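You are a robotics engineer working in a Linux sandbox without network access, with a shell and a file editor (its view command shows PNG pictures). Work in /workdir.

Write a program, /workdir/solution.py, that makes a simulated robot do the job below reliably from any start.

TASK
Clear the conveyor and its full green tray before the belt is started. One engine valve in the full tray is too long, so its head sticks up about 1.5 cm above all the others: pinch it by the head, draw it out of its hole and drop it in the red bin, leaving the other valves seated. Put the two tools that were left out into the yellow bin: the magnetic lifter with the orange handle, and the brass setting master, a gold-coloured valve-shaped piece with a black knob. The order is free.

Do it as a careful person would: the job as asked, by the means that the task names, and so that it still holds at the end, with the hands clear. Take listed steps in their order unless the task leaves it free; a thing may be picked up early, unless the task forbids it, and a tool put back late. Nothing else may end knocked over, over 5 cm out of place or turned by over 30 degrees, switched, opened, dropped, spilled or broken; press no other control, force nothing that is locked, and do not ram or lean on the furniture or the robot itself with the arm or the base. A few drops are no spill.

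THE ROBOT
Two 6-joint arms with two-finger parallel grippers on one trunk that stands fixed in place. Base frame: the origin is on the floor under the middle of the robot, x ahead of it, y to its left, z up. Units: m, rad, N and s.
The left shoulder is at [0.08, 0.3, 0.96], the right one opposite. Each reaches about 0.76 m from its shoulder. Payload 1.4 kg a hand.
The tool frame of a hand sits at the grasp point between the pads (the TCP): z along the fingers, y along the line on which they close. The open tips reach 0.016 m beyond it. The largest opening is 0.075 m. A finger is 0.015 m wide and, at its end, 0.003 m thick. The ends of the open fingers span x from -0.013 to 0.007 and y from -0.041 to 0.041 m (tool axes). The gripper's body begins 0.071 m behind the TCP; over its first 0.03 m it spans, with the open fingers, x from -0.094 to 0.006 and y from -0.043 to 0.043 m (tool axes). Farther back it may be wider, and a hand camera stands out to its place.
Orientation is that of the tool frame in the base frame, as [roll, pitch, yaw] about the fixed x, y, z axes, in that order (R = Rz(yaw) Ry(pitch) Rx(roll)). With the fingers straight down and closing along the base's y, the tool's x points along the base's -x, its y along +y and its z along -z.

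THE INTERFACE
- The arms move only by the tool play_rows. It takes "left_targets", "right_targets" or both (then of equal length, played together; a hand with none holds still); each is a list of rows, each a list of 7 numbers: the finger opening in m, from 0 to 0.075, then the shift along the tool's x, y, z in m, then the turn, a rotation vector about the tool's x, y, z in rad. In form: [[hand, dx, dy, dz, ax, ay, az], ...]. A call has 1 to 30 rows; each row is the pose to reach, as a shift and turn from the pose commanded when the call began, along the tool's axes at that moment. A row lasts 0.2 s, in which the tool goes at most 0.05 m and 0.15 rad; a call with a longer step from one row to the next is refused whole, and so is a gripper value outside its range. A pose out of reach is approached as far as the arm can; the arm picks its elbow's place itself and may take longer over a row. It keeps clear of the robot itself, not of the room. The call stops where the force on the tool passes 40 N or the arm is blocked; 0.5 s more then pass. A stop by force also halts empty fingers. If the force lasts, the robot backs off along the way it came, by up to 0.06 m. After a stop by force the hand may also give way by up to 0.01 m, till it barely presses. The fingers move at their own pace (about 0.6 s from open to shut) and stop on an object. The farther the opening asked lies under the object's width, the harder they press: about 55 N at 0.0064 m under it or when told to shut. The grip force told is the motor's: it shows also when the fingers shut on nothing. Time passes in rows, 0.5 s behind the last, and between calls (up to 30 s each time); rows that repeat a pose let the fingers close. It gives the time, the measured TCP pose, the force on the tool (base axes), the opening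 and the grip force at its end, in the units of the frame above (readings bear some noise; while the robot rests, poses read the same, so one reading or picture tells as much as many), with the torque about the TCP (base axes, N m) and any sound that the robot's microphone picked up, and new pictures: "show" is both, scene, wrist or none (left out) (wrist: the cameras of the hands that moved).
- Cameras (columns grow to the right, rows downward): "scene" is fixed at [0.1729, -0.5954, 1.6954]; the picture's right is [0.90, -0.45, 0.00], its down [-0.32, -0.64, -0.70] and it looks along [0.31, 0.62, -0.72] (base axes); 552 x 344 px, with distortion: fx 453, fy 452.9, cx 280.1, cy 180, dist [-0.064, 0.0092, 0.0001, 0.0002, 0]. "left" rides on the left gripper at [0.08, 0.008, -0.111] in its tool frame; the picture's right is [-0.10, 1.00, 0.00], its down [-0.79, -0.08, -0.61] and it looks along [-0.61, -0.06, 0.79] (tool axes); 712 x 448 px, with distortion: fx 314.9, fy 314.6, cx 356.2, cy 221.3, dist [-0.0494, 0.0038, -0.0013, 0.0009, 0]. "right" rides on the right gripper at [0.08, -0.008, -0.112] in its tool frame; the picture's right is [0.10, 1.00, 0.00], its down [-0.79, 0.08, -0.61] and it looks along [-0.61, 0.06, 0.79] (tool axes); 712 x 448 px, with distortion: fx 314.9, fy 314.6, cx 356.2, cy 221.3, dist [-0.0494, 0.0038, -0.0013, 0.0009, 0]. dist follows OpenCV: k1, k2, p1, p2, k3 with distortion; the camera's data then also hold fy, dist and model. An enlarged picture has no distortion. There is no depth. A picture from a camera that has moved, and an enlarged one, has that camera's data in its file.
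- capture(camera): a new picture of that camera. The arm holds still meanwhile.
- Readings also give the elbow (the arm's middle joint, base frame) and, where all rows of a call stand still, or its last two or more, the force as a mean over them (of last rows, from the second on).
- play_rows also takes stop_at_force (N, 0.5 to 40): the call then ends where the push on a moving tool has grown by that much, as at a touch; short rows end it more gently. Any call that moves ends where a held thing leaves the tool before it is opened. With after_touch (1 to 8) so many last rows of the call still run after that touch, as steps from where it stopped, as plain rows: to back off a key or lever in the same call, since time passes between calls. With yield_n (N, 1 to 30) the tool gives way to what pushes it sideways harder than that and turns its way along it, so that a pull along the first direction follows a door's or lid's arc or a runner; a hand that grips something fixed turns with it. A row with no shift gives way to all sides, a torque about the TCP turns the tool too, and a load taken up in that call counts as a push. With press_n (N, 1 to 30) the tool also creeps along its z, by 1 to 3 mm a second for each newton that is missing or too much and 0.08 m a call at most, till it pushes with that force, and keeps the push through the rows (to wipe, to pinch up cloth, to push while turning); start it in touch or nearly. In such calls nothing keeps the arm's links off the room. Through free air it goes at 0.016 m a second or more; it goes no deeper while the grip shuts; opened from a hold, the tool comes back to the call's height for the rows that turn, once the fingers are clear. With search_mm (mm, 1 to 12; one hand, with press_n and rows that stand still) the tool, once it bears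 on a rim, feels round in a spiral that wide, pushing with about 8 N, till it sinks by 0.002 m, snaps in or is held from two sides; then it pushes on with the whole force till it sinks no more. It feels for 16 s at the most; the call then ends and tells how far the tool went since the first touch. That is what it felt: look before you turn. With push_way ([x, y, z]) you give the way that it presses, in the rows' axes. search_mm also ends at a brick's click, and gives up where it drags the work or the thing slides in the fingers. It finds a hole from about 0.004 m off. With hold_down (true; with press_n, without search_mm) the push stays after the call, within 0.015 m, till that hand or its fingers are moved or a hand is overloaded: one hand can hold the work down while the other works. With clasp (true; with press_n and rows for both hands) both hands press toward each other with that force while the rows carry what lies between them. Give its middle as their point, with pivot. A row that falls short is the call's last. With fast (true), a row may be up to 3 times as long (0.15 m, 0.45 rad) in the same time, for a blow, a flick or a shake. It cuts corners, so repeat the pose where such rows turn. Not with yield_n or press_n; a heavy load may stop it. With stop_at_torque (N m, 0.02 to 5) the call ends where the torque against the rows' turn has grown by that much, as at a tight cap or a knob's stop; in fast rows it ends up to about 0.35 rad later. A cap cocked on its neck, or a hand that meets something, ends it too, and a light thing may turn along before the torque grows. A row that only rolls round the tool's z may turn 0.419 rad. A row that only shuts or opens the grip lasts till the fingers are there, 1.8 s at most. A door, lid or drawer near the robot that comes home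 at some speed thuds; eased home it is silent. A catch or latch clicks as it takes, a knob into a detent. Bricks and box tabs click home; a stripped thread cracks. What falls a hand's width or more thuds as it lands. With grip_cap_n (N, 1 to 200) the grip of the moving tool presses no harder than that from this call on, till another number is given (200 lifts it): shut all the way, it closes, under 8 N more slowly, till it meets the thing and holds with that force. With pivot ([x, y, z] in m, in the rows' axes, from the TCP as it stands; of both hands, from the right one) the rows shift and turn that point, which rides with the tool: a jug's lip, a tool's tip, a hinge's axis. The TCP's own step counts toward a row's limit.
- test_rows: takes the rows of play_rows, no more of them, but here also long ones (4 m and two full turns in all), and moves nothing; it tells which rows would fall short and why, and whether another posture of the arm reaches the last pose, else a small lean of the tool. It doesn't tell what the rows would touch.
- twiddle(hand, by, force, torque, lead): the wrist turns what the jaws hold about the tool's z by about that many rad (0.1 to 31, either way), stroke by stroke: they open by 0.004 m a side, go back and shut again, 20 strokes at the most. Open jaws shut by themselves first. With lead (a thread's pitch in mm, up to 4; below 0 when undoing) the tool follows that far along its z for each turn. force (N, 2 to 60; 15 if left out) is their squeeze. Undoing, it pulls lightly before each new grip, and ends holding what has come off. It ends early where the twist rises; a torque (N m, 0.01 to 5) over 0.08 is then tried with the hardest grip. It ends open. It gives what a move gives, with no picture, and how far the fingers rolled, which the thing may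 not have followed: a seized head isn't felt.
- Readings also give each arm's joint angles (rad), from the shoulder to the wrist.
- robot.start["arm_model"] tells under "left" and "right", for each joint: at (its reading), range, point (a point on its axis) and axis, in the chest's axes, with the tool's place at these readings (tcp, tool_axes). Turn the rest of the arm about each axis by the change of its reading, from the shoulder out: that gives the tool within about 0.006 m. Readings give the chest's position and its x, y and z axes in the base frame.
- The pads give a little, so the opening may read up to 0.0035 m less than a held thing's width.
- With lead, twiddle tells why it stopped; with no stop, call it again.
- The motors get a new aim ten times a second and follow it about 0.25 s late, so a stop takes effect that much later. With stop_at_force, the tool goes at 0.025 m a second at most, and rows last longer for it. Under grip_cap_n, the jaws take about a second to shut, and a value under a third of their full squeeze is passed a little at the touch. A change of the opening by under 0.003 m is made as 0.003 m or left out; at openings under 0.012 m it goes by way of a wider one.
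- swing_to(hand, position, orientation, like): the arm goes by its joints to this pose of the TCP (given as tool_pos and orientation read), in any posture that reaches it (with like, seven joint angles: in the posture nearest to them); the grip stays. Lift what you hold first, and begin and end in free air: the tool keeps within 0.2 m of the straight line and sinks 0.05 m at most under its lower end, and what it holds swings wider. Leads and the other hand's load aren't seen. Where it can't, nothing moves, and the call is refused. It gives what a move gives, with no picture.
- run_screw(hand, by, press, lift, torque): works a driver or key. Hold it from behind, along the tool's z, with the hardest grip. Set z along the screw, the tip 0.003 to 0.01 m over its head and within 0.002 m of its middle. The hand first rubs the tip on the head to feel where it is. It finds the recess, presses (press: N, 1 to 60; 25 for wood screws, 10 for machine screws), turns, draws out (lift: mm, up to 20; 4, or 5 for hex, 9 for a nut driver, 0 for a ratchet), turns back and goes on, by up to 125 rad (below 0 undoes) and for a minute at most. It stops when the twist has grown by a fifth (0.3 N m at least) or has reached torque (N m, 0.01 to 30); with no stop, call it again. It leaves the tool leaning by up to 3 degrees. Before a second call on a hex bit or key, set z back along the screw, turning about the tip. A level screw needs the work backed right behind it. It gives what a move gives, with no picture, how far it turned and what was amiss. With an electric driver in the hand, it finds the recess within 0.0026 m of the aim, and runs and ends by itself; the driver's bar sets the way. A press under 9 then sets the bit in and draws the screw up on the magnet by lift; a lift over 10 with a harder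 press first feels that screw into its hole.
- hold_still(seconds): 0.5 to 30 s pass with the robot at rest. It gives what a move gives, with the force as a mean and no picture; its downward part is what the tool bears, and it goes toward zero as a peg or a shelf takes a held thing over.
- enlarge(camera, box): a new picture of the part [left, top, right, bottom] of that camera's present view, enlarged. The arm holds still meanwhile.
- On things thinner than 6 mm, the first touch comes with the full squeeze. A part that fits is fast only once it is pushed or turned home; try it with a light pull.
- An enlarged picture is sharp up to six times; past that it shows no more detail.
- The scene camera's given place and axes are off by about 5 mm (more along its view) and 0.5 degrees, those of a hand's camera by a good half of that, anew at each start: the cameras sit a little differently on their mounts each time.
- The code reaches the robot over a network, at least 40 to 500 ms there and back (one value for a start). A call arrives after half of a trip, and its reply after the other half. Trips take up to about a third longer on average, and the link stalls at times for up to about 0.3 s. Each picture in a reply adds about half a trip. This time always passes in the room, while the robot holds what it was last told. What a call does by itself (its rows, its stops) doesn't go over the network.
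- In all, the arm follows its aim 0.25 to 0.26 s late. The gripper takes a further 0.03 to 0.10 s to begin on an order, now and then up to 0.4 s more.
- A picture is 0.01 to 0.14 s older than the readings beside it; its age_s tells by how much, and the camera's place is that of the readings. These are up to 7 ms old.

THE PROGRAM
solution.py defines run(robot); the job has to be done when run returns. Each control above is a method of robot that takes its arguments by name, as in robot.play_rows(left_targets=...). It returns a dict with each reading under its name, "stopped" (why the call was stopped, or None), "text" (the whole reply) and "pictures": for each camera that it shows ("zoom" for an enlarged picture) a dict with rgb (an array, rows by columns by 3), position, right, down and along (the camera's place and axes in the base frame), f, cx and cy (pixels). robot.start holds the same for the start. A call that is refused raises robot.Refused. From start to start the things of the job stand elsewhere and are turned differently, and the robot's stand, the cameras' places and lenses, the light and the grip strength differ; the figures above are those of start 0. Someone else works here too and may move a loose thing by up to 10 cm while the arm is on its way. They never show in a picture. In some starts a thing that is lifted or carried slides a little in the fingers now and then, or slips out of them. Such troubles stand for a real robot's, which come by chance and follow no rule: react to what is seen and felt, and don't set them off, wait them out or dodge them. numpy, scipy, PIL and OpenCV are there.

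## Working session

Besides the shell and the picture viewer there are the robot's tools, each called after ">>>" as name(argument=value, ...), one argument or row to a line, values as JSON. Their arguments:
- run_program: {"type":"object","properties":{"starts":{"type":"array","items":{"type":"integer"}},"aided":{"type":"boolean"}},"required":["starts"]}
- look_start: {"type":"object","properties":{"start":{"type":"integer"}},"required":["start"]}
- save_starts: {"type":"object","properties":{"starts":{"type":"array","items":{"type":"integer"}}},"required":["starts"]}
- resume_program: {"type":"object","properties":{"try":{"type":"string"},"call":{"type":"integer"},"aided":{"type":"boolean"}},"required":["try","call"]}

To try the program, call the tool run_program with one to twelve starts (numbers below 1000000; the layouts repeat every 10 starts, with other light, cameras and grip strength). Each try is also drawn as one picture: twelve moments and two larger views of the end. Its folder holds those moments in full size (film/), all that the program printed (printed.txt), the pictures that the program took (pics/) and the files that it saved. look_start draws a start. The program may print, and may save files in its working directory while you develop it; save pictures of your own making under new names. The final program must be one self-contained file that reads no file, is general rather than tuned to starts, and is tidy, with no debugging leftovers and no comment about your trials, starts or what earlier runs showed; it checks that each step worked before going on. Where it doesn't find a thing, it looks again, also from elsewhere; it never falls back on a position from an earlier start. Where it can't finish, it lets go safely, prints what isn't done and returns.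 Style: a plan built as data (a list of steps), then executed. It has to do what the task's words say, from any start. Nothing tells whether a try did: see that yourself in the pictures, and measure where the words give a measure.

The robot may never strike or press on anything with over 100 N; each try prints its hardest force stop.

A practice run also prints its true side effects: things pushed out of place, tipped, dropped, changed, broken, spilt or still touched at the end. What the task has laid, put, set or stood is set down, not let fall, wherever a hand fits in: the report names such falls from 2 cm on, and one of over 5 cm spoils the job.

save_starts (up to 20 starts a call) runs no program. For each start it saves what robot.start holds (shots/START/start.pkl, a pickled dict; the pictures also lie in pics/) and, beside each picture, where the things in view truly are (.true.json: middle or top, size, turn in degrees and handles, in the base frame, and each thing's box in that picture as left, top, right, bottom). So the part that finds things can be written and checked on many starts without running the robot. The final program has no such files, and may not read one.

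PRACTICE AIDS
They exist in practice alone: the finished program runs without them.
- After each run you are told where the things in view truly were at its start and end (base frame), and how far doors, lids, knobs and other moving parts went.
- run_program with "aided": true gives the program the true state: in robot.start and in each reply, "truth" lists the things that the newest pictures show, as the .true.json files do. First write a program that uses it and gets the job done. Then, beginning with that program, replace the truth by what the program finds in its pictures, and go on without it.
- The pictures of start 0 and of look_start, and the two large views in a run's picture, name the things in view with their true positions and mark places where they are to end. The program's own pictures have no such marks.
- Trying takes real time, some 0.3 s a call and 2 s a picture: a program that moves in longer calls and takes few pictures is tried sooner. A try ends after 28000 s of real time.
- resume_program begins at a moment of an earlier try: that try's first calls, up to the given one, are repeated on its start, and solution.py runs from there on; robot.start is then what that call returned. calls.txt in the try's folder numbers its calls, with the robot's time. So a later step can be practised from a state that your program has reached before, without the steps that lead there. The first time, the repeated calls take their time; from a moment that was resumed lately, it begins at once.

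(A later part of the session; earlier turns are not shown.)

View /tmp/m_left.png

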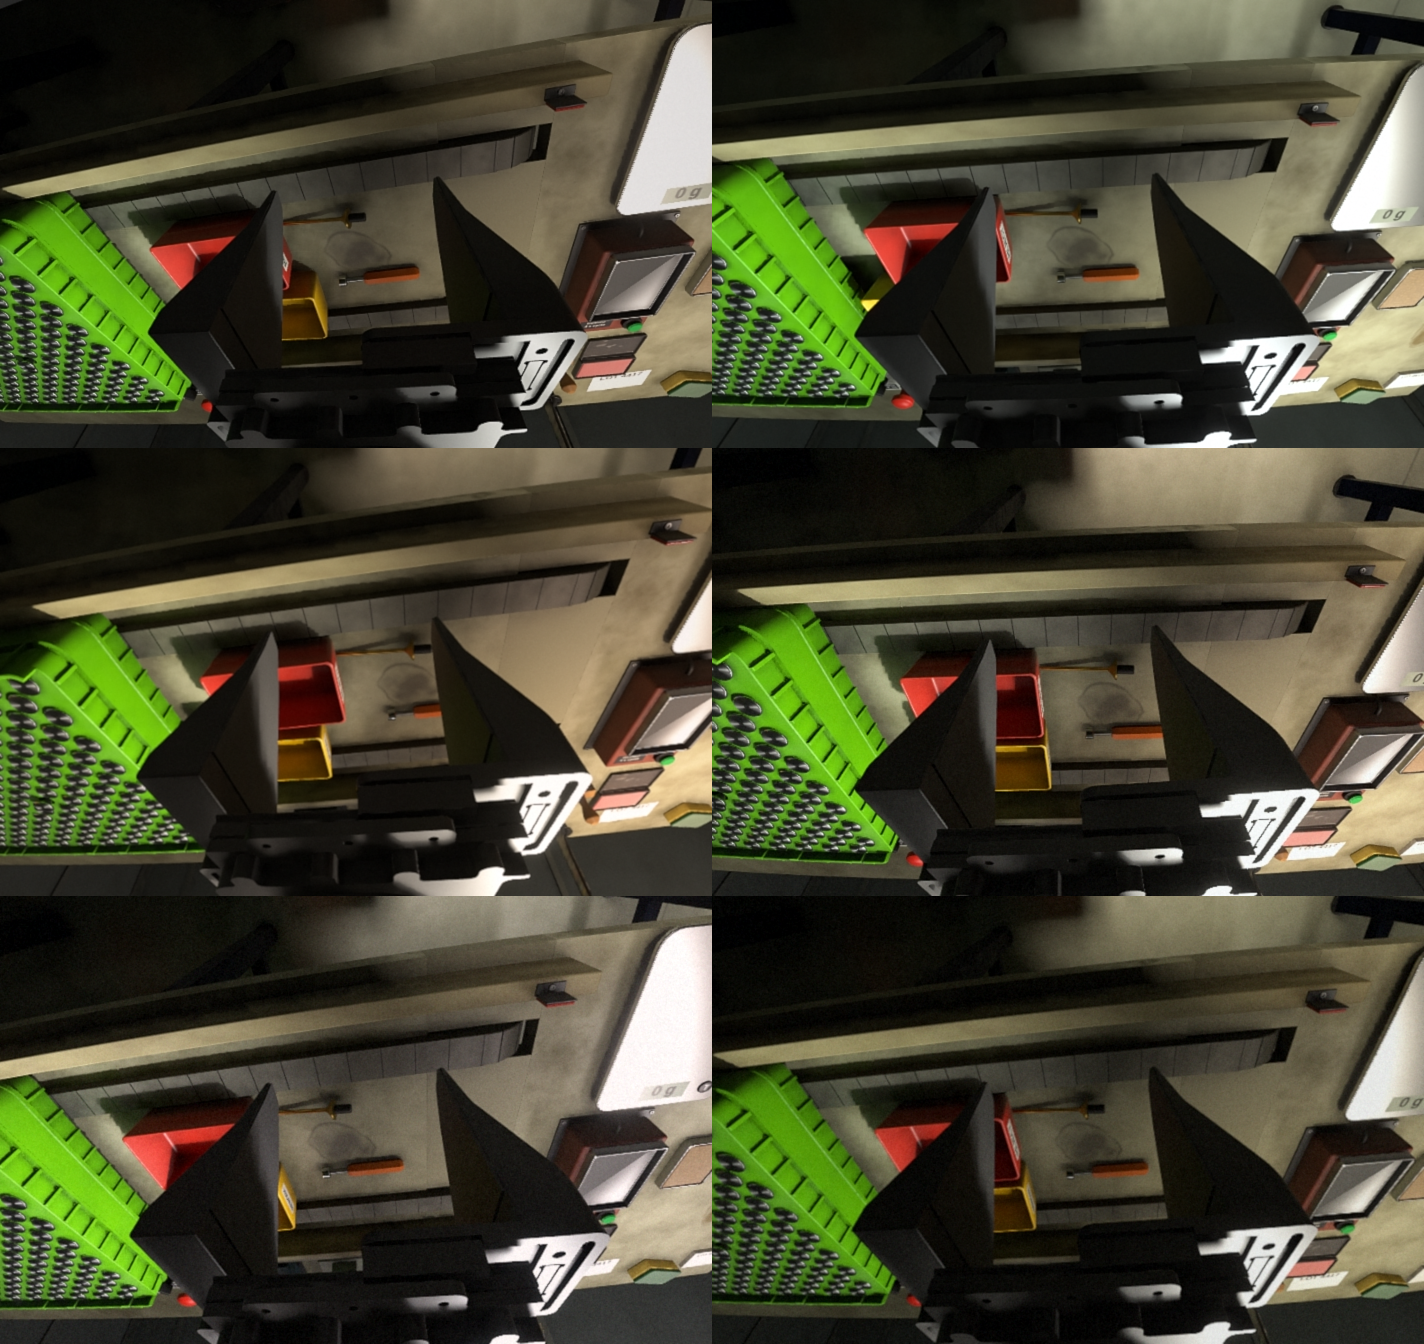

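View /tmp/m_right.png

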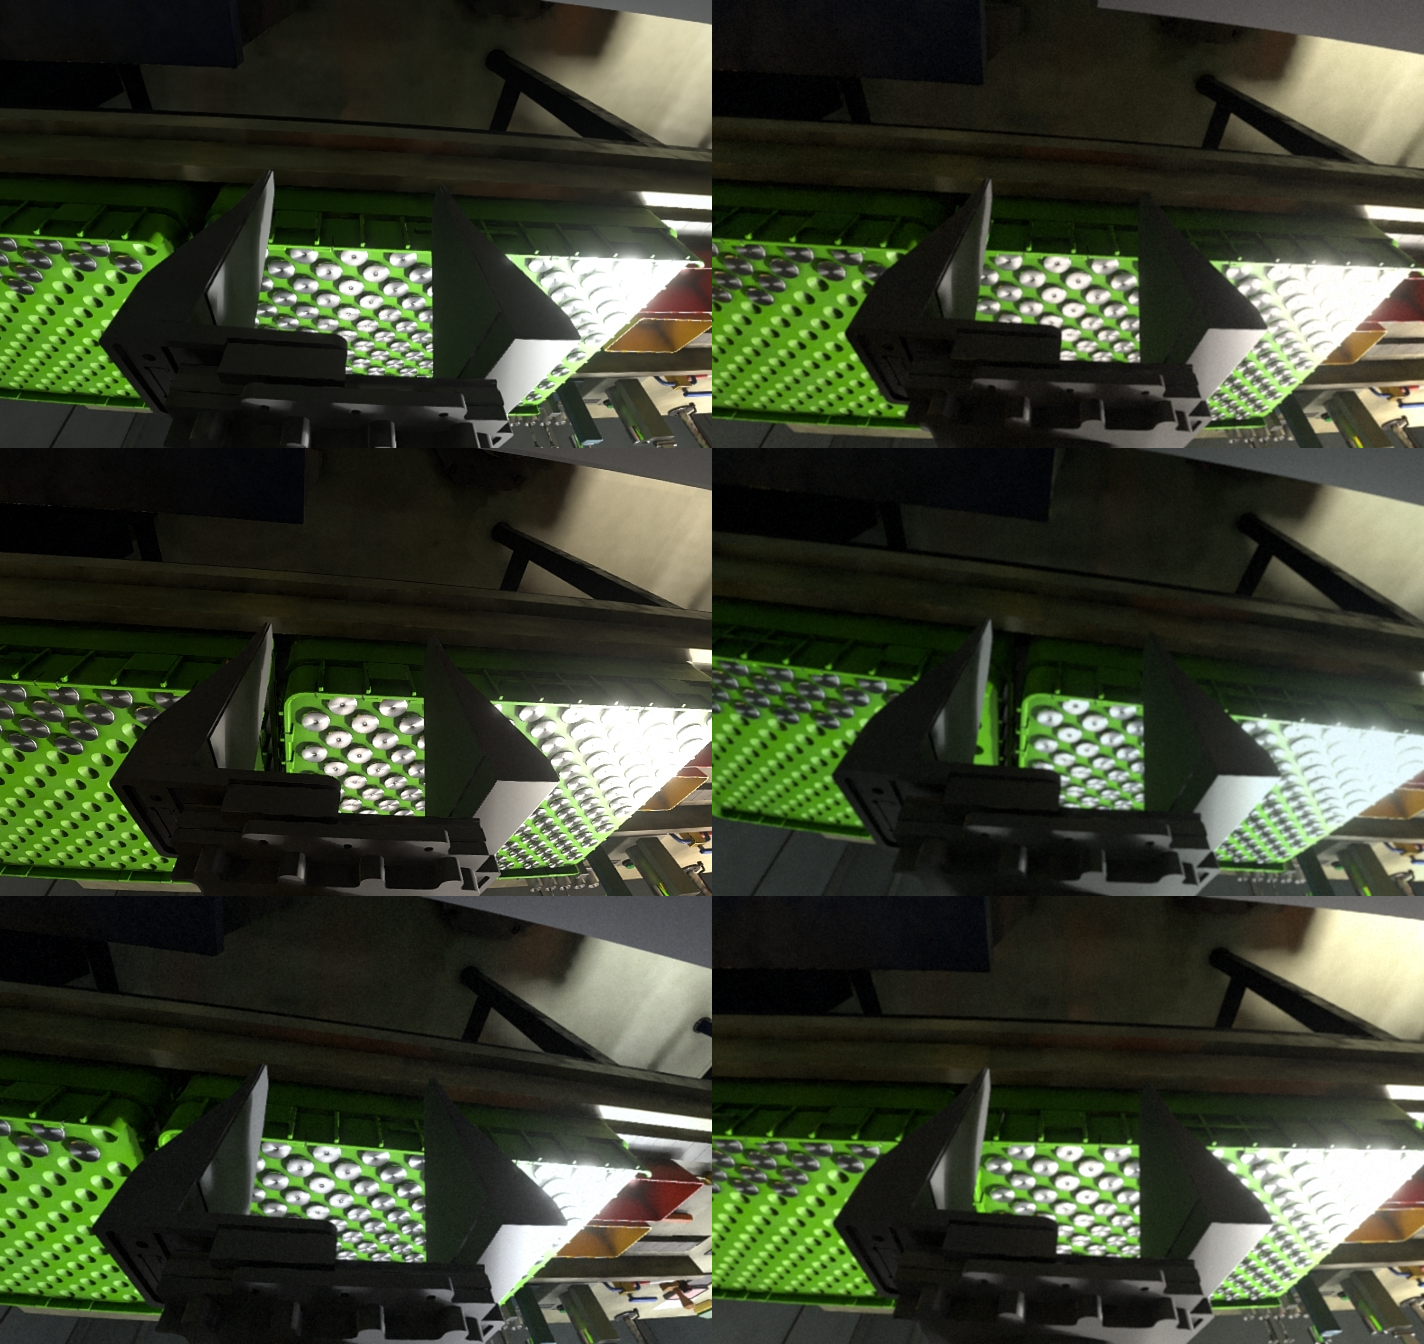

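```bash
cd /workdir; python3 -c "
import json,pickle
import numpy as np
for s in range(20):
    seen={}
    for c in ('scene','left','right'):
        for t in json.load(open(f'shots/{s}/pics/000_{c}.true.json'))['things']:
            if t['name']!='engine valve': seen[t['name']]=t
            else: seen.setdefault('ev',t)
    d=pickle.load(open(f'shots/{s}/start.pkl','rb'))
    p=d['pictures']
    print(s,'L',d['left_tool_pos'],'R',d['right_tool_pos'],'chest',d['chest position'],'cam',p['scene']['position'], p['scene']['f'], p['left']['f'],p['right']['f'], p['left']['rgb'].shape)
    for n in sorted(seen):
        t=seen[n]; print('    ',n,t['centre'],t['size'] if s==0 else '',t['yaw'],t['tilt'],t['foot_top_z'], [k for k in t if k not in ('name','centre','size','yaw','tilt','foot_top_z','box')])
"
```

```text
0 L [0.3057, 0.3023, 1.0315] R [0.2363, -0.4632, 1.0344] chest [-0.0, 0.0002, 0.9601] cam [ 0.1729 -0.5954  1.6954] 453.0 314.9 314.9 (448, 712, 3)
     brass setting master [0.468, 0.218, 0.814] [0.028, 0.028, 0.122] 180.0 84 [0.791, 0.837] []
     ev [0.372, -0.453, 0.882] [0.028, 0.028, 0.096] 180.0 0 [0.834, 0.93] []
     long engine valve [0.582, -0.288, 0.881] [0.028, 0.028, 0.11] -180.0 1 [0.826, 0.936] []
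     magnetic lifter [0.59, 0.277, 0.814] [0.018, 0.021, 0.125] 180.0 90 [0.8, 0.828] []
     reject bin [0.488, 0.079, 0.835] [0.16, 0.105, 0.06] -90.0 0 [0.805, 0.865] []
     rework bin [0.61, 0.09, 0.835] [0.16, 0.105, 0.06] 88.0 0 [0.805, 0.865] []
1 L [0.3061, 0.3024, 1.033] R [0.2369, -0.463, 1.0344] chest [-0.0001, 0.0, 0.9602] cam [ 0.5773 -0.6569  1.6827] 435.2 314.9 314.9 (448, 712, 3)
     brass setting master [0.468, 0.218, 0.814]  180.0 84 [0.791, 0.837] []
     ev [0.372, -0.453, 0.882]  180.0 0 [0.834, 0.93] []
     long engine valve [0.582, -0.288, 0.881]  -180.0 1 [0.826, 0.936] []
     magnetic lifter [0.59, 0.277, 0.814]  180.0 90 [0.8, 0.828] []
     reject bin [0.488, 0.079, 0.835]  -90.0 0 [0.805, 0.865] []
     rework bin [0.611, 0.104, 0.835]  87.0 0 [0.805, 0.865] []
2 L [0.3058, 0.3003, 1.0335] R [0.2394, -0.4651, 1.0349] chest [-0.0001, 0.0002, 0.96] cam [1.1768 0.1748 1.5442] 453.0 314.9 314.9 (448, 712, 3)
     brass setting master [0.468, 0.268, 0.814]  180.0 84 [0.791, 0.837] []
     ev [0.372, -0.45, 0.882]  -180.0 0 [0.834, 0.93] []
     long engine valve [0.582, -0.238, 0.881]  -180.0 1 [0.826, 0.936] []
     magnetic lifter [0.59, 0.327, 0.814]  180.0 90 [0.8, 0.828] []
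     reject bin [0.488, 0.129, 0.835]  -90.0 0 [0.805, 0.865] []
     rework bin [0.616, 0.062, 0.835]  91.0 0 [0.805, 0.865] []
3 L [0.3056, 0.3003, 1.0288] R [0.2499, -0.4706, 1.0335] chest [0.0, -0.0002, 0.9601] cam [ 0.9349 -0.2932  1.7719] 453.0 314.9 314.9 (448, 712, 3)
     brass setting master [0.468, 0.318, 0.814]  180.0 84 [0.791, 0.837] []
     ev [0.372, -0.447, 0.882]  180.0 0 [0.834, 0.93] []
     long engine valve [0.582, -0.188, 0.881]  -180.0 1 [0.826, 0.936] []
     magnetic lifter [0.59, 0.377, 0.814]  180.0 90 [0.8, 0.828] []
     reject bin [0.488, 0.179, 0.835]  -90.0 0 [0.805, 0.865] []
     rework bin [0.616, 0.138, 0.835]  -92.0 0 [0.805, 0.865] []
4 L [0.3063, 0.3023, 1.0331] R [0.2362, -0.462, 1.0338] chest [-0.0003, -0.0, 0.9599] cam [0.5997 0.7884 1.5064] 335.8 314.9 314.9 (448, 712, 3)
     brass setting master [0.468, 0.318, 0.814]  180.0 84 [0.791, 0.837] []
     ev [0.372, -0.447, 0.882]  180.0 0 [0.834, 0.93] []
     long engine valve [0.582, -0.188, 0.881]  -180.0 1 [0.826, 0.936] []
     magnetic lifter [0.59, 0.377, 0.814]  180.0 90 [0.8, 0.828] []
     reject bin [0.488, 0.179, 0.835]  -90.0 0 [0.805, 0.865] []
     rework bin [0.608, 0.18, 0.835]  -90.0 0 [0.805, 0.865] []
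5 L [0.3055, 0.3025, 1.0328] R [0.2372, -0.4632, 1.0345] chest [0.0001, -0.0001, 0.9601] cam [ 0.2749 -0.5714  1.7395] 431.5 314.9 314.9 (448, 712, 3)
     brass setting master [0.468, 0.218, 0.814]  180.0 84 [0.791, 0.837] []
     ev [0.372, -0.453, 0.882]  180.0 0 [0.834, 0.93] []
     long engine valve [0.582, -0.288, 0.881]  -180.0 1 [0.826, 0.936] []
     magnetic lifter [0.59, 0.277, 0.814]  180.0 90 [0.8, 0.828] []
     reject bin [0.488, 0.079, 0.835]  -90.0 0 [0.805, 0.865] []
     rework bin [0.608, 0.08, 0.835]  -90.0 0 [0.805, 0.865] []
6 L [0.3061, 0.2999, 1.0333] R [0.2375, -0.4631, 1.0343] chest [-0.0001, 0.0001, 0.9599] cam [ 0.9828 -0.0135  1.7673] 453.0 314.9 314.9 (448, 712, 3)
     brass setting master [0.468, 0.268, 0.814]  180.0 84 [0.791, 0.837] []
     ev [0.372, -0.45, 0.882]  -180.0 0 [0.834, 0.93] []
     long engine valve [0.582, -0.238, 0.881]  -180.0 1 [0.826, 0.936] []
     magnetic lifter [0.59, 0.327, 0.814]  180.0 90 [0.8, 0.828] []
     reject bin [0.488, 0.129, 0.835]  -90.0 0 [0.805, 0.865] []
     rework bin [0.608, 0.13, 0.835]  -90.0 0 [0.805, 0.865] []
7 L [0.3064, 0.3023, 1.0334] R [0.2368, -0.4625, 1.0343] chest [0.0, 0.0001, 0.9599] cam [0.6329 0.7211 1.5907] 326.6 314.9 314.9 (448, 712, 3)
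     brass setting master [0.468, 0.318, 0.814]  180.0 84 [0.791, 0.837] []
     ev [0.372, -0.447, 0.882]  180.0 0 [0.834, 0.93] []
     long engine valve [0.582, -0.188, 0.881]  -180.0 1 [0.826, 0.936] []
     magnetic lifter [0.59, 0.377, 0.814]  180.0 90 [0.8, 0.828] []
     reject bin [0.488, 0.179, 0.835]  -90.0 0 [0.805, 0.865] []
     rework bin [0.608, 0.18, 0.835]  -90.0 0 [0.805, 0.865] []
8 L [0.3058, 0.2999, 1.0335] R [0.2363, -0.4627, 1.0344] chest [-0.0002, -0.0001, 0.96] cam [ 1.1577 -0.0821  1.5767] 453.0 314.9 314.9 (448, 712, 3)
     brass setting master [0.468, 0.218, 0.814]  180.0 84 [0.791, 0.837] []
     ev [0.372, -0.453, 0.882]  180.0 0 [0.834, 0.93] []
     long engine valve [0.582, -0.288, 0.881]  -180.0 1 [0.826, 0.936] []
     magnetic lifter [0.59, 0.277, 0.814]  180.0 90 [0.8, 0.828] []
     reject bin [0.488, 0.079, 0.835]  -90.0 0 [0.805, 0.865] []
     rework bin [0.608, 0.08, 0.835]  -90.0 0 [0.805, 0.865] []
9 L [0.3058, 0.2997, 1.0327] R [0.2375, -0.4605, 1.0334] chest [-0.0, -0.0, 0.9601] cam [ 0.8817 -0.351   1.7714] 453.0 314.9 314.9 (448, 712, 3)
     brass setting master [0.468, 0.268, 0.814]  180.0 84 [0.791, 0.837] []
     ev [0.372, -0.45, 0.882]  -180.0 0 [0.834, 0.93] []
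     long engine valve [0.582, -0.238, 0.881]  -180.0 1 [0.826, 0.936] []
     magnetic lifter [0.59, 0.327, 0.814]  180.0 90 [0.8, 0.828] []
     reject bin [0.488, 0.129, 0.835]  -90.0 0 [0.805, 0.865] []
     rework bin [0.608, 0.13, 0.835]  -90.0 0 [0.805, 0.865] []
10 L [0.3058, 0.3024, 1.0316] R [0.2367, -0.4626, 1.0345] chest [0.0002, 0.0001, 0.96] cam [ 0.5783 -0.6748  1.6687] 440.9 314.9 314.9 (448, 712, 3)
     brass setting master [0.468, 0.218, 0.814]  180.0 84 [0.791, 0.837] []
     ev [0.372, -0.453, 0.882]  180.0 0 [0.834, 0.93] []
     long engine valve [0.582, -0.288, 0.881]  -180.0 1 [0.826, 0.936] []
     magnetic lifter [0.59, 0.277, 0.814]  180.0 90 [0.8, 0.828] []
     reject bin [0.488, 0.079, 0.835]  -90.0 0 [0.805, 0.865] []
     rework bin [0.61, 0.09, 0.835]  88.0 0 [0.805, 0.865] []
11 L [0.3063, 0.3026, 1.0332] R [0.2369, -0.4633, 1.0345] chest [0.0001, -0.0002, 0.9599] cam [0.6564 0.6771 1.4983] 335.6 314.9 314.9 (448, 712, 3)
     brass setting master [0.468, 0.218, 0.814]  180.0 84 [0.791, 0.837] []
     ev [0.372, -0.453, 0.882]  180.0 0 [0.834, 0.93] []
     long engine valve [0.582, -0.288, 0.881]  -180.0 1 [0.826, 0.936] []
     magnetic lifter [0.59, 0.277, 0.814]  180.0 90 [0.8, 0.828] []
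     reject bin [0.488, 0.079, 0.835]  -90.0 0 [0.805, 0.865] []
     rework bin [0.611, 0.104, 0.835]  87.0 0 [0.805, 0.865] []
12 L [0.3059, 0.3002, 1.0334] R [0.2408, -0.4633, 1.0345] chest [0.0002, -0.0002, 0.96] cam [ 1.2501 -0.1206  1.4655] 453.0 314.9 314.9 (448, 712, 3)
     brass setting master [0.468, 0.268, 0.814]  180.0 84 [0.791, 0.837] []
     ev [0.372, -0.45, 0.882]  -180.0 0 [0.834, 0.93] []
     long engine valve [0.582, -0.238, 0.881]  -180.0 1 [0.826, 0.936] []
     magnetic lifter [0.59, 0.327, 0.814]  180.0 90 [0.8, 0.828] []
     reject bin [0.488, 0.129, 0.835]  -90.0 0 [0.805, 0.865] []
     rework bin [0.616, 0.062, 0.835]  91.0 0 [0.805, 0.865] []
13 L [0.3055, 0.3005, 1.0288] R [0.25, -0.4706, 1.0336] chest [0.0, 0.0001, 0.9598] cam [ 0.4861 -0.6423  1.7116] 453.0 314.9 314.9 (448, 712, 3)
     brass setting master [0.468, 0.318, 0.814]  180.0 84 [0.791, 0.837] []
     ev [0.372, -0.447, 0.882]  180.0 0 [0.834, 0.93] []
     long engine valve [0.582, -0.188, 0.881]  -180.0 1 [0.826, 0.936] []
     magnetic lifter [0.59, 0.377, 0.814]  180.0 90 [0.8, 0.828] []
     reject bin [0.488, 0.179, 0.835]  -90.0 0 [0.805, 0.865] []
     rework bin [0.616, 0.138, 0.835]  -92.0 0 [0.805, 0.865] []
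14 L [0.3062, 0.3013, 1.0334] R [0.2362, -0.4622, 1.034] chest [-0.0001, -0.0, 0.96] cam [ 1.227  -0.1493  1.5448] 436.2 314.9 314.9 (448, 712, 3)
     brass setting master [0.468, 0.318, 0.814]  180.0 84 [0.791, 0.837] []
     ev [0.372, -0.447, 0.882]  180.0 0 [0.834, 0.93] []
     long engine valve [0.582, -0.188, 0.881]  -180.0 1 [0.826, 0.936] []
     magnetic lifter [0.59, 0.377, 0.814]  180.0 90 [0.8, 0.828] []
     reject bin [0.488, 0.179, 0.835]  -90.0 0 [0.805, 0.865] []
     rework bin [0.608, 0.18, 0.835]  -90.0 0 [0.805, 0.865] []
15 L [0.3057, 0.3024, 1.033] R [0.237, -0.4634, 1.0347] chest [-0.0002, -0.0001, 0.96] cam [ 0.5607 -0.661   1.6781] 434.0 314.9 314.9 (448, 712, 3)
     brass setting master [0.468, 0.218, 0.814]  180.0 84 [0.791, 0.837] []
     ev [0.372, -0.453, 0.882]  180.0 0 [0.834, 0.93] []
     long engine valve [0.582, -0.288, 0.881]  -180.0 1 [0.826, 0.936] []
     magnetic lifter [0.59, 0.277, 0.814]  180.0 90 [0.8, 0.828] []
     reject bin [0.488, 0.079, 0.835]  -90.0 0 [0.805, 0.865] []
     rework bin [0.608, 0.08, 0.835]  -90.0 0 [0.805, 0.865] []
16 L [0.3058, 0.3004, 1.0331] R [0.2374, -0.463, 1.0346] chest [-0.0001, -0.0001, 0.9602] cam [ 0.8736 -0.6465  2.0489] 453.0 314.9 314.9 (448, 712, 3)
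     brass setting master [0.468, 0.268, 0.814]  180.0 84 [0.791, 0.837] []
     ev [0.372, -0.45, 0.882]  -180.0 0 [0.834, 0.93] []
     long engine valve [0.582, -0.238, 0.881]  -180.0 1 [0.826, 0.936] []
     magnetic lifter [0.59, 0.327, 0.814]  180.0 90 [0.8, 0.828] []
     reject bin [0.488, 0.129, 0.835]  -90.0 0 [0.805, 0.865] []
     rework bin [0.608, 0.13, 0.835]  -90.0 0 [0.805, 0.865] []
17 L [0.3061, 0.3021, 1.0335] R [0.2365, -0.4627, 1.0343] chest [-0.0, 0.0002, 0.9601] cam [0.5957 0.561  1.7564] 318.4 314.9 314.9 (448, 712, 3)
     brass setting master [0.468, 0.318, 0.814]  180.0 84 [0.791, 0.837] []
     ev [0.372, -0.447, 0.882]  180.0 0 [0.834, 0.93] []
     long engine valve [0.582, -0.188, 0.881]  -180.0 1 [0.826, 0.936] []
     magnetic lifter [0.59, 0.377, 0.814]  180.0 90 [0.8, 0.828] []
     reject bin [0.488, 0.179, 0.835]  -90.0 0 [0.805, 0.865] []
     rework bin [0.608, 0.18, 0.835]  -90.0 0 [0.805, 0.865] []
18 L [0.3061, 0.2987, 1.0332] R [0.2373, -0.4605, 1.0336] chest [-0.0002, -0.0, 0.9601] cam [1.2262 0.0939 1.4499] 453.0 314.9 314.9 (448, 712, 3)
     brass setting master [0.468, 0.218, 0.814]  180.0 84 [0.791, 0.837] []
     ev [0.372, -0.453, 0.882]  180.0 0 [0.834, 0.93] []
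     long engine valve [0.582, -0.288, 0.881]  -180.0 1 [0.826, 0.936] []
     magnetic lifter [0.59, 0.277, 0.814]  180.0 90 [0.8, 0.828] []
     reject bin [0.488, 0.079, 0.835]  -90.0 0 [0.805, 0.865] []
     rework bin [0.608, 0.08, 0.835]  -90.0 0 [0.805, 0.865] []
19 L [0.3058, 0.3001, 1.0332] R [0.2366, -0.4621, 1.0343] chest [0.0001, 0.0, 0.9602] cam [ 0.9283 -0.527   1.6418] 440.5 314.9 314.9 (448, 712, 3)
     brass setting master [0.468, 0.268, 0.814]  180.0 84 [0.791, 0.837] []
     ev [0.372, -0.45, 0.882]  -180.0 0 [0.834, 0.93] []
     long engine valve [0.582, -0.238, 0.881]  -180.0 1 [0.826, 0.936] []
     magnetic lifter [0.59, 0.327, 0.814]  180.0 90 [0.8, 0.828] []
     reject bin [0.488, 0.129, 0.835]  -90.0 0 [0.805, 0.865] []
     rework bin [0.608, 0.13, 0.835]  -90.0 0 [0.805, 0.865] []
```

>>> look_start(
  start=3,
)

```text
clock: 0.0
left_tool_pos: [0.3056, 0.3003, 1.0288]
left_orientation: [3.133, -0.002, 3.133]
left_contact_force: [-1.0, -0.2, 0.5]
left_torque: [0.06, 0.0, -0.03]
left_opening: 0.0749
left_grasp_force: 0.0
left_joint angles: [0.005, 0.082, 0.0, 1.546, 1.515, 1.58, -0.003]
left_elbow: [0.102, 0.3, 1.223]
right_tool_pos: [0.2499, -0.4706, 1.0335]
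right_orientation: [-3.102, 0.058, -3.14]
right_contact_force: [0.8, 0.8, 0.9]
right_torque: [0.01, -0.01, 0.0]
right_opening: 0.0749
right_grasp_force: 0.1
right_joint angles: [-0.63, 0.023, 0.0, 1.581, 1.468, 1.569, -0.632]
right_elbow: [0.081, -0.3151, 1.2239]
chest position: [0.0, -0.0002, 0.9601]
chest axes: [[1.0, 0.0, 0.0], [0.0, 1.0, 0.0], [0.0, 0.0, 1.0]]
pictures: runs/002_start3/pics/000_scene.png, runs/002_start3/pics/000_right.png, runs/002_start3/pics/000_left.png
```

View /workdir/runs/002_start3/pics/000_scene.png

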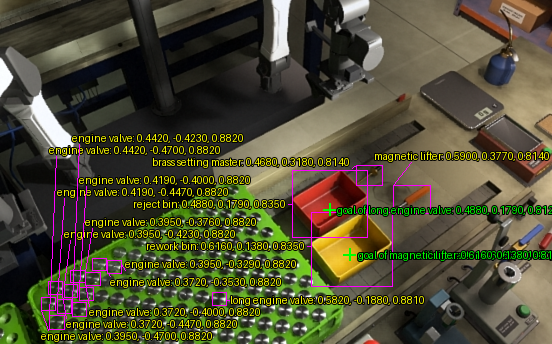

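```bash
cd /workdir; python3 -c "
from PIL import Image
im=Image.open('shots/3/pics/000_scene.png').resize((552*3,344*3),Image.LANCZOS); im.save('/tmp/a.png')
"; ls runs runs/*; python3 -c "import torch" ; python3 -c "import sklearn"; python3 -c "import matplotlib"; python3 -c "import mujoco"; python3 --version
```

```text
runs:
002_start3

runs/002_start3:
pics
Python 3.13.15Traceback (most recent call last):
  File "<string>", line 1, in <module>
    import torch
ModuleNotFoundError: No module named 'torch'
Traceback (most recent call last):
  File "<string>", line 1, in <module>
    import sklearn
ModuleNotFoundError: No module named 'sklearn'
Traceback (most recent call last):
  File "<string>", line 1, in <module>
    import matplotlib
ModuleNotFoundError: No module named 'matplotlib'
```

View /tmp/a.png

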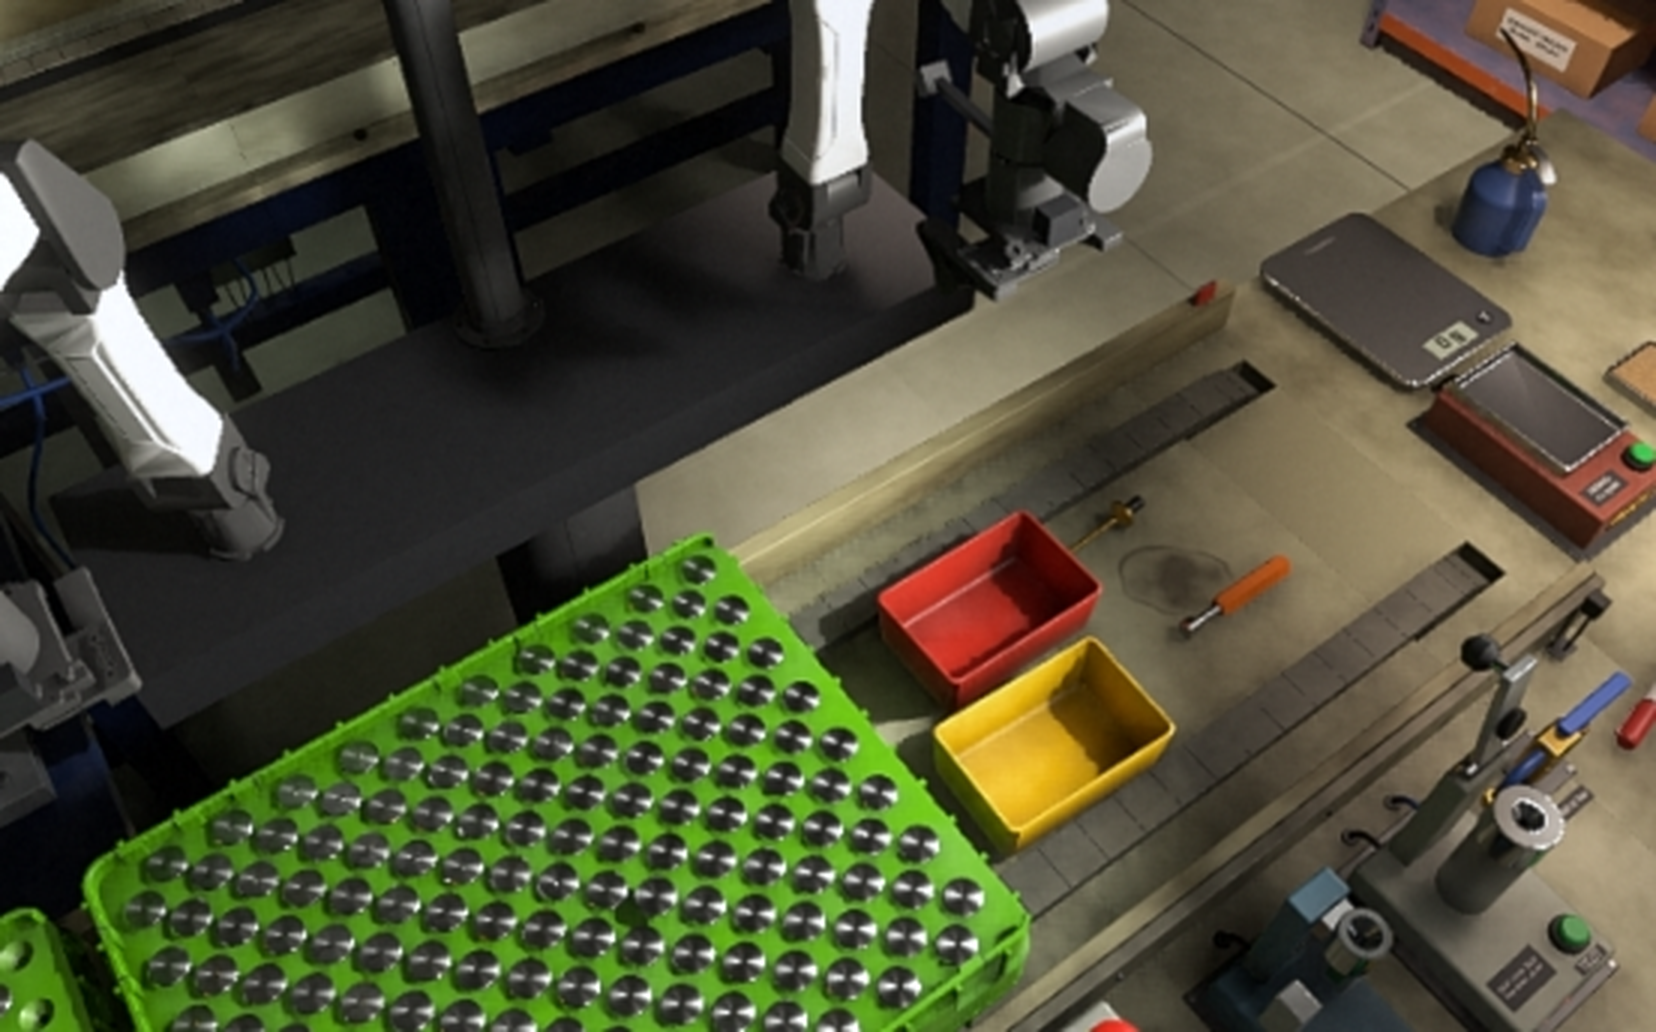

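```bash
mkdir -p /workdir/dev; cd /workdir/dev; cat > kin.py <<'EOF'
import numpy as np, pickle
from scipy.spatial.transform import Rotation as Rot
from scipy.optimize import least_squares
class Arm:
    def __init__(s, start, hand):
        m=start['arm_model'][hand]
        idx=[i for i in range(7) if np.linalg.norm(m['axis'][i])>0.5]
        s.idx=idx
        s.at=np.array(m['at'])[idx]; s.rng=np.array(m['range'])[idx]
        s.pt=np.array(m['point'])[idx]+np.array(start['chest position']); 
        s.ax=np.array(m['axis'])[idx]; s.ax/=np.linalg.norm(s.ax,axis=1)[:,None]
        s.tcp=np.array(m['tcp'])+np.array(start['chest position'])
        s.R=Rot.from_matrix(np.array(m['tool_axes']).T).as_matrix()
    def fk(s,q):
        R=np.eye(3); t=np.zeros(3); pts=[]; axs=[]
        for a,p,d in zip(s.ax,s.pt,q-s.at):
            pts.append(R@p+t); axs.append(R@a)
            Ri=Rot.from_rotvec(a*d).as_matrix()
            t=t+R@(p-Ri@p); R=R@Ri
        return R@s.tcp+t, R@s.R, np.array(pts), np.array(axs)
    def ik(s,p,R,q0=None):
        q=s.at.copy() if q0 is None else q0.copy()
        for it in range(100):
            pp,RR,pts,axs=s.fk(q)
            e=np.r_[p-pp,0.2*Rot.from_matrix(R@RR.T).as_rotvec()]
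            if np.linalg.norm(e)<1e-5: break
            J=np.vstack([np.cross(axs,pp-pts).T,0.2*axs.T])
            dq=J.T@np.linalg.solve(J@J.T+1e-4*np.eye(6),e)
            dq*=min(1,0.4/np.abs(dq).max())
            q=np.clip(q+dq,s.rng[:,0],s.rng[:,1])
        return q,np.linalg.norm(e)
def pose(heading,tilt,spin=0):
    # heading: azimuth toward which the fingers lean; tilt from vertical; spin about tool z
    D=np.diag([-1.,1,-1])
    return (Rot.from_euler('z',heading)*Rot.from_euler('y',-tilt)).as_matrix()@D@Rot.from_euler('z',spin).as_matrix()
if __name__=='__main__':
    np.set_printoptions(precision=3,suppress=True,linewidth=150)
    d=pickle.load(open('../shots/0/start.pkl','rb'))
    Rr=Arm(d,'right'); L=Arm(d,'left')
    rad=np.radians
    print('valve')
    for y in (-0.288,-0.188):
      for z in (0.935,1.0,1.06,1.1):
        for t in (20,30,35,40,45,50,60):
            q,e=Rr.ik(np.array([0.582,y,z]),pose(0,rad(t)))
            if e<1e-3: print(y,z,t,q)
    print('red bin')
    for y in (0.079,0.179):
      for z in (0.86,0.93,1.05):
        for h in (45,70,90):
         for t in (0,15,30,45,60,75):
            q,e=Rr.ik(np.array([0.488,y,z]),pose(rad(h),rad(t)),np.array([0.8,1,0.8,0.8,1.57,0]))
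            if e<1e-3: print(y,z,h,t,q); break
    print('left')
    for p in ([0.468,0.26,0.815],[0.468,0.36,0.815],[0.59,0.3,0.815],[0.59,0.4,0.815],[0.59,0.4,0.92],[0.616,0.062,0.83],[0.616,0.062,0.92],[0.61,0.18,0.83]):
        p=np.array(p); h=np.arctan2(p[1]-0.3,p[0]-0.06)
        for sp in (90,-90):
          for t in range(0,60,5):
            q,e=L.ik(p,pose(0,rad(t),rad(sp)),np.array([-h,1,0.8,0.8,1.57,rad(sp)*-1]))
            if e<1e-3: print(p,sp,t,q); break
EOF
python3 kin.py
```

```text
valve
-0.288 0.935 20 [0.023 0.973 0.569 1.251 1.579 0.022]
-0.288 0.935 30 [0.025 0.689 1.117 0.812 1.583 0.021]
-0.288 0.935 35 [0.026 0.6   1.295 0.637 1.586 0.021]
-0.288 0.935 40 [0.026 0.526 1.449 0.469 1.588 0.02 ]
-0.288 0.935 45 [0.027 0.465 1.587 0.305 1.59  0.019]
-0.288 0.935 50 [0.028 0.416 1.712 0.142 1.592 0.018]
-0.288 0.935 60 [ 0.03   0.353  1.929 -0.188  1.597  0.015]
-0.288 1.0 30 [0.025 0.749 0.753 1.116 1.583 0.021]
-0.288 1.0 35 [0.026 0.616 1.01  0.905 1.586 0.021]
-0.288 1.0 40 [0.026 0.516 1.206 0.722 1.588 0.02 ]
-0.288 1.0 45 [0.027 0.434 1.371 0.551 1.59  0.019]
-0.288 1.0 50 [0.028 0.367 1.517 0.385 1.592 0.018]
-0.288 1.0 60 [0.03  0.269 1.767 0.058 1.597 0.015]
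-0.288 1.06 35 [0.026 0.798 0.435 1.298 1.586 0.021]
-0.288 1.06 40 [0.026 0.59  0.844 1.01  1.588 0.02 ]
-0.288 1.06 45 [0.027 0.471 1.076 0.809 1.59  0.019]
-0.288 1.06 50 [0.028 0.38  1.261 0.629 1.592 0.018]
-0.288 1.06 60 [0.03  0.244 1.559 0.292 1.597 0.015]
-0.288 1.1 45 [0.027 0.559 0.769 1.028 1.59  0.019]
-0.288 1.1 50 [0.028 0.43  1.024 0.815 1.592 0.018]
-0.288 1.1 60 [0.03  0.259 1.382 0.455 1.597 0.015]
-0.188 0.935 30 [0.23  0.76  0.996 0.874 1.685 0.2  ]
-0.188 0.935 35 [0.237 0.662 1.191 0.691 1.706 0.195]
-0.188 0.935 40 [0.244 0.584 1.355 0.519 1.727 0.189]
-0.188 0.935 45 [0.251 0.521 1.499 0.353 1.748 0.18 ]
-0.188 0.935 50 [0.259 0.47  1.628 0.188 1.768 0.168]
-0.188 0.935 60 [ 0.273  0.405  1.85  -0.144  1.806  0.139]
-0.188 1.0 30 [0.23  0.875 0.524 1.231 1.685 0.2  ]
-0.188 1.0 35 [0.237 0.697 0.874 0.973 1.706 0.195]
-0.188 1.0 40 [0.244 0.585 1.096 0.778 1.727 0.189]
-0.188 1.0 45 [0.251 0.498 1.274 0.6   1.748 0.18 ]
-0.188 1.0 50 [0.259 0.428 1.428 0.43  1.768 0.168]
-0.188 1.0 60 [0.273 0.327 1.687 0.097 1.806 0.139]
-0.188 1.06 40 [0.244 0.694 0.666 1.099 1.727 0.189]
-0.188 1.06 45 [0.251 0.549 0.953 0.87  1.748 0.18 ]
-0.188 1.06 50 [0.259 0.449 1.158 0.679 1.768 0.168]
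-0.188 1.06 60 [0.273 0.307 1.475 0.33  1.806 0.139]
-0.188 1.1 45 [0.251 0.681 0.558 1.133 1.748 0.18 ]
-0.188 1.1 50 [0.259 0.513 0.895 0.878 1.768 0.168]
-0.188 1.1 60 [0.273 0.326 1.29  0.496 1.806 0.139]
red bin
0.079 0.86 45 30 [ 0.719  0.972  0.913  0.734  1.538 -0.057]
0.079 0.86 70 30 [ 0.684  1.037  0.783  0.862  1.312 -0.477]
0.079 0.86 90 30 [ 0.662  1.282  0.287  1.232  1.166 -0.838]
0.079 0.93 45 30 [ 0.719  1.022  0.539  1.058  1.538 -0.057]
0.079 0.93 70 45 [ 0.641  0.741  1.147  0.557  1.173 -0.434]
0.079 0.93 90 45 [ 0.599  0.925  0.79   0.913  0.947 -0.803]
0.079 1.05 45 45 [ 0.714  0.755  0.654  0.948  1.52  -0.051]
0.079 1.05 70 60 [ 0.6    0.545  1.153  0.49   1.042 -0.344]
0.079 1.05 90 60 [ 0.54   0.818  0.645  0.95   0.734 -0.695]
0.179 0.86 45 45 [0.85  1.077 0.829 0.451 1.617 0.046]
0.179 0.86 70 45 [ 0.784  1.15   0.68   0.577  1.267 -0.319]
0.179 0.86 90 60 [ 0.695  1.097  0.913  0.295  0.843 -0.54 ]
0.179 0.93 45 45 [0.85  1.12  0.467 0.77  1.617 0.046]
0.179 0.93 70 60 [ 0.756  0.858  1.117  0.169  1.171 -0.246]
0.179 0.93 90 60 [ 0.695  1.059  0.706  0.539  0.843 -0.54 ]
0.179 1.05 45 60 [0.855 0.824 0.711 0.561 1.631 0.035]
0.179 1.05 70 60 [ 0.756  0.974  0.416  0.754  1.171 -0.246]
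0.179 1.05 90 75 [ 0.656  0.876  0.792  0.317  0.699 -0.324]
left
[0.468 0.26  0.815] 90 0 [ 0.203  0.693  1.56   0.888  1.571 -1.367]
[0.468 0.26  0.815] -90 0 [-0.009  0.663  1.612  0.866  1.571  1.562]
[0.468 0.36  0.815] 90 0 [-0.039  0.664  1.61   0.867  1.571 -1.609]
[0.468 0.36  0.815] -90 0 [-0.249  0.708  1.533  0.9    1.571  1.322]
[0.59  0.3   0.815] 90 5 [ 0.085  1.135  0.744  1.176  1.578 -1.486]
[0.59  0.3   0.815] -90 5 [-0.085  1.134  0.746  1.175  1.563  1.486]
[0.59  0.4   0.815] 90 5 [-0.108  1.144  0.726  1.185  1.561 -1.678]
[0.59  0.4   0.815] -90 5 [-0.272  1.387  0.24   1.427  1.547  1.3  ]
[0.59 0.4  0.92] 90 10 [-0.111  1.034  0.53   1.404  1.552 -1.68 ]
[0.59 0.4  0.92] -90 15 [-0.287  0.998  0.617  1.275  1.498  1.293]
[0.616 0.062 0.83 ] 90 30 [ 0.538  1.2    0.672  0.809  1.83  -1.094]
[0.616 0.062 0.83 ] -90 20 [0.371 1.14  0.726 0.948 1.695 1.921]
[0.616 0.062 0.92 ] 90 35 [ 0.55   1.076  0.597  0.929  1.875 -1.106]
[0.616 0.062 0.92 ] -90 25 [0.38  1.017 0.636 1.08  1.728 1.919]
[0.61 0.18 0.83] 90 15 [ 0.313  1.164  0.656  1.072  1.651 -1.268]
[0.61 0.18 0.83] -90 10 [0.145 1.156 0.654 1.159 1.596 1.714]
```

```bash
cd /workdir; cat > dev/base.py <<'EOF'
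import numpy as np, pickle, cv2
from scipy.spatial.transform import Rotation as Rot
rad=np.radians
def pose(heading,tilt,spin=0):
    D=np.diag([-1.,1,-1])
    return (Rot.from_euler('z',heading)*Rot.from_euler('y',-tilt)).as_matrix()@D@Rot.from_euler('z',spin).as_matrix()
LOG=[]
class H:
    def __init__(s,robot,name):
        s.r=robot; s.n=name; s.last=robot.start
        s.p,s.R=s.meas(); s.open=0.075
    def meas(s):
        return np.array(s.last[s.n+'_tool_pos']),Rot.from_euler('xyz',s.last[s.n+'_orientation']).as_matrix()
    def go(s,p=None,R=None,open=None,show=None,step=0.04,tag='',hold=0,**kw):
        p=s.p if p is None else np.array(p,float); R=s.R if R is None else R
        if open is not None: s.open=open
        d=s.R.T@(p-s.p); w=Rot.from_matrix(s.R.T@R).as_rotvec()
        n=int(max(1,np.ceil(np.linalg.norm(d)/step),np.ceil(np.linalg.norm(w)/0.12)))
        rows=[[s.open,*(d*k/n),*(w*k/n)] for k in range(1,n+1)]
        rows+=[rows[-1]]*hold
        rows=[[float(x) for x in r] for r in rows]
        if show: kw['show']=show
        s.last=s.r.play_rows(**{s.n+'_targets':rows},**kw)
        s.p,s.R=p,R
        mp,mR=s.meas()
        print(tag,s.n,'cmd',np.round(p,4),'err mm',np.round((mp-p)*1000,1),'deg',np.round(np.degrees(Rot.from_matrix(mR@R.T).as_rotvec()),2),'F',s.last[s.n+'_contact_force'],'open',s.last[s.n+'_opening'],s.last[s.n+'_grasp_force'],'stop',s.last['stopped'],'t',s.last['clock'])
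        LOG.append((tag,s.n,p.copy(),R.copy(),s.last))
        return s.last
def dump(): pickle.dump(LOG,open('log.pkl','wb'))
EOF
cat dev/base.py > solution.py; cat >> solution.py <<'EOF'
def run(robot):
    T={t['name']:t for t in robot.start['truth']}
    R=H(robot,'right'); L=H(robot,'left')
    v=np.array(T['long engine valve']['centre']); v[2]=0.936
    r=robot.enlarge(camera='scene',box=[0,0,184,115]); print(r['text']); print({k:v for k,v in r['pictures']['zoom'].items() if k!='rgb'})
    R.go([0.30,-0.40,1.08],pose(0,rad(5)),tag='up',show='both'); print(R.last['text'])
    R.go([0.40,v[1],1.08],pose(0,rad(12)),tag='over',show='wrist')
    R.go([0.48,v[1],1.04],pose(0,rad(20)),tag='over2',show='wrist')
    R.go(v+[-0.03,0,0.06],pose(0,rad(30)),tag='over3',show='wrist')
    R.go(v+[0,0,0.05],pose(0,rad(40)),tag='over4',show='both')
    R.go(v+[0,0,0.035],pose(0,rad(40)),open=0.042,tag='over5',show='both')
    r=robot.enlarge(camera='right',box=[237,110,475,260]); LOG.append(('z','right',0,0,r))
    sc=robot.start['pictures']['scene']
    d=v+[-0.04,0,0.08]-sc['position']; u=sc['cx']+sc['f']*(d@sc['right'])/(d@sc['along']); w=sc['cy']+sc['f']*(d@sc['down'])/(d@sc['along'])
    r=robot.enlarge(camera='scene',box=[max(0,int(u-100)),max(0,int(w-62)),int(u+100),int(w+62)]); LOG.append(('z','scene',0,0,r))
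    m=np.array(T['brass setting master']['centre']); l=np.array(T['magnetic lifter']['centre'])
    L.go([0.42,m[1]+0.04,1.0],pose(0,rad(5),rad(0)),tag='L0',show='wrist')
    L.go([m[0],m[1]+0.04,0.95],pose(0,0,rad(-90)),tag='L1',show='both')
    L.go([m[0],m[1]+0.05,0.88],pose(0,0,rad(-90)),tag='L2',show='both')
    d=L.p+[0,0,0.06]-sc['position']; u=sc['cx']+sc['f']*(d@sc['right'])/(d@sc['along']); w=sc['cy']+sc['f']*(d@sc['down'])/(d@sc['along'])
    r=robot.enlarge(camera='scene',box=[max(0,int(u-100)),max(0,int(w-62)),min(552,int(u+100)),int(w+62)]); LOG.append(('z','scene',0,0,r))
    L.go([l[0],l[1]+0.03,0.88],pose(0,rad(12),rad(-90)),tag='L3',show='both')
    L.go([l[0],l[1]+0.03,0.88],open=0.0,tag='L4',show='wrist')
    dump()
EOF
```

```text
(no output)
```

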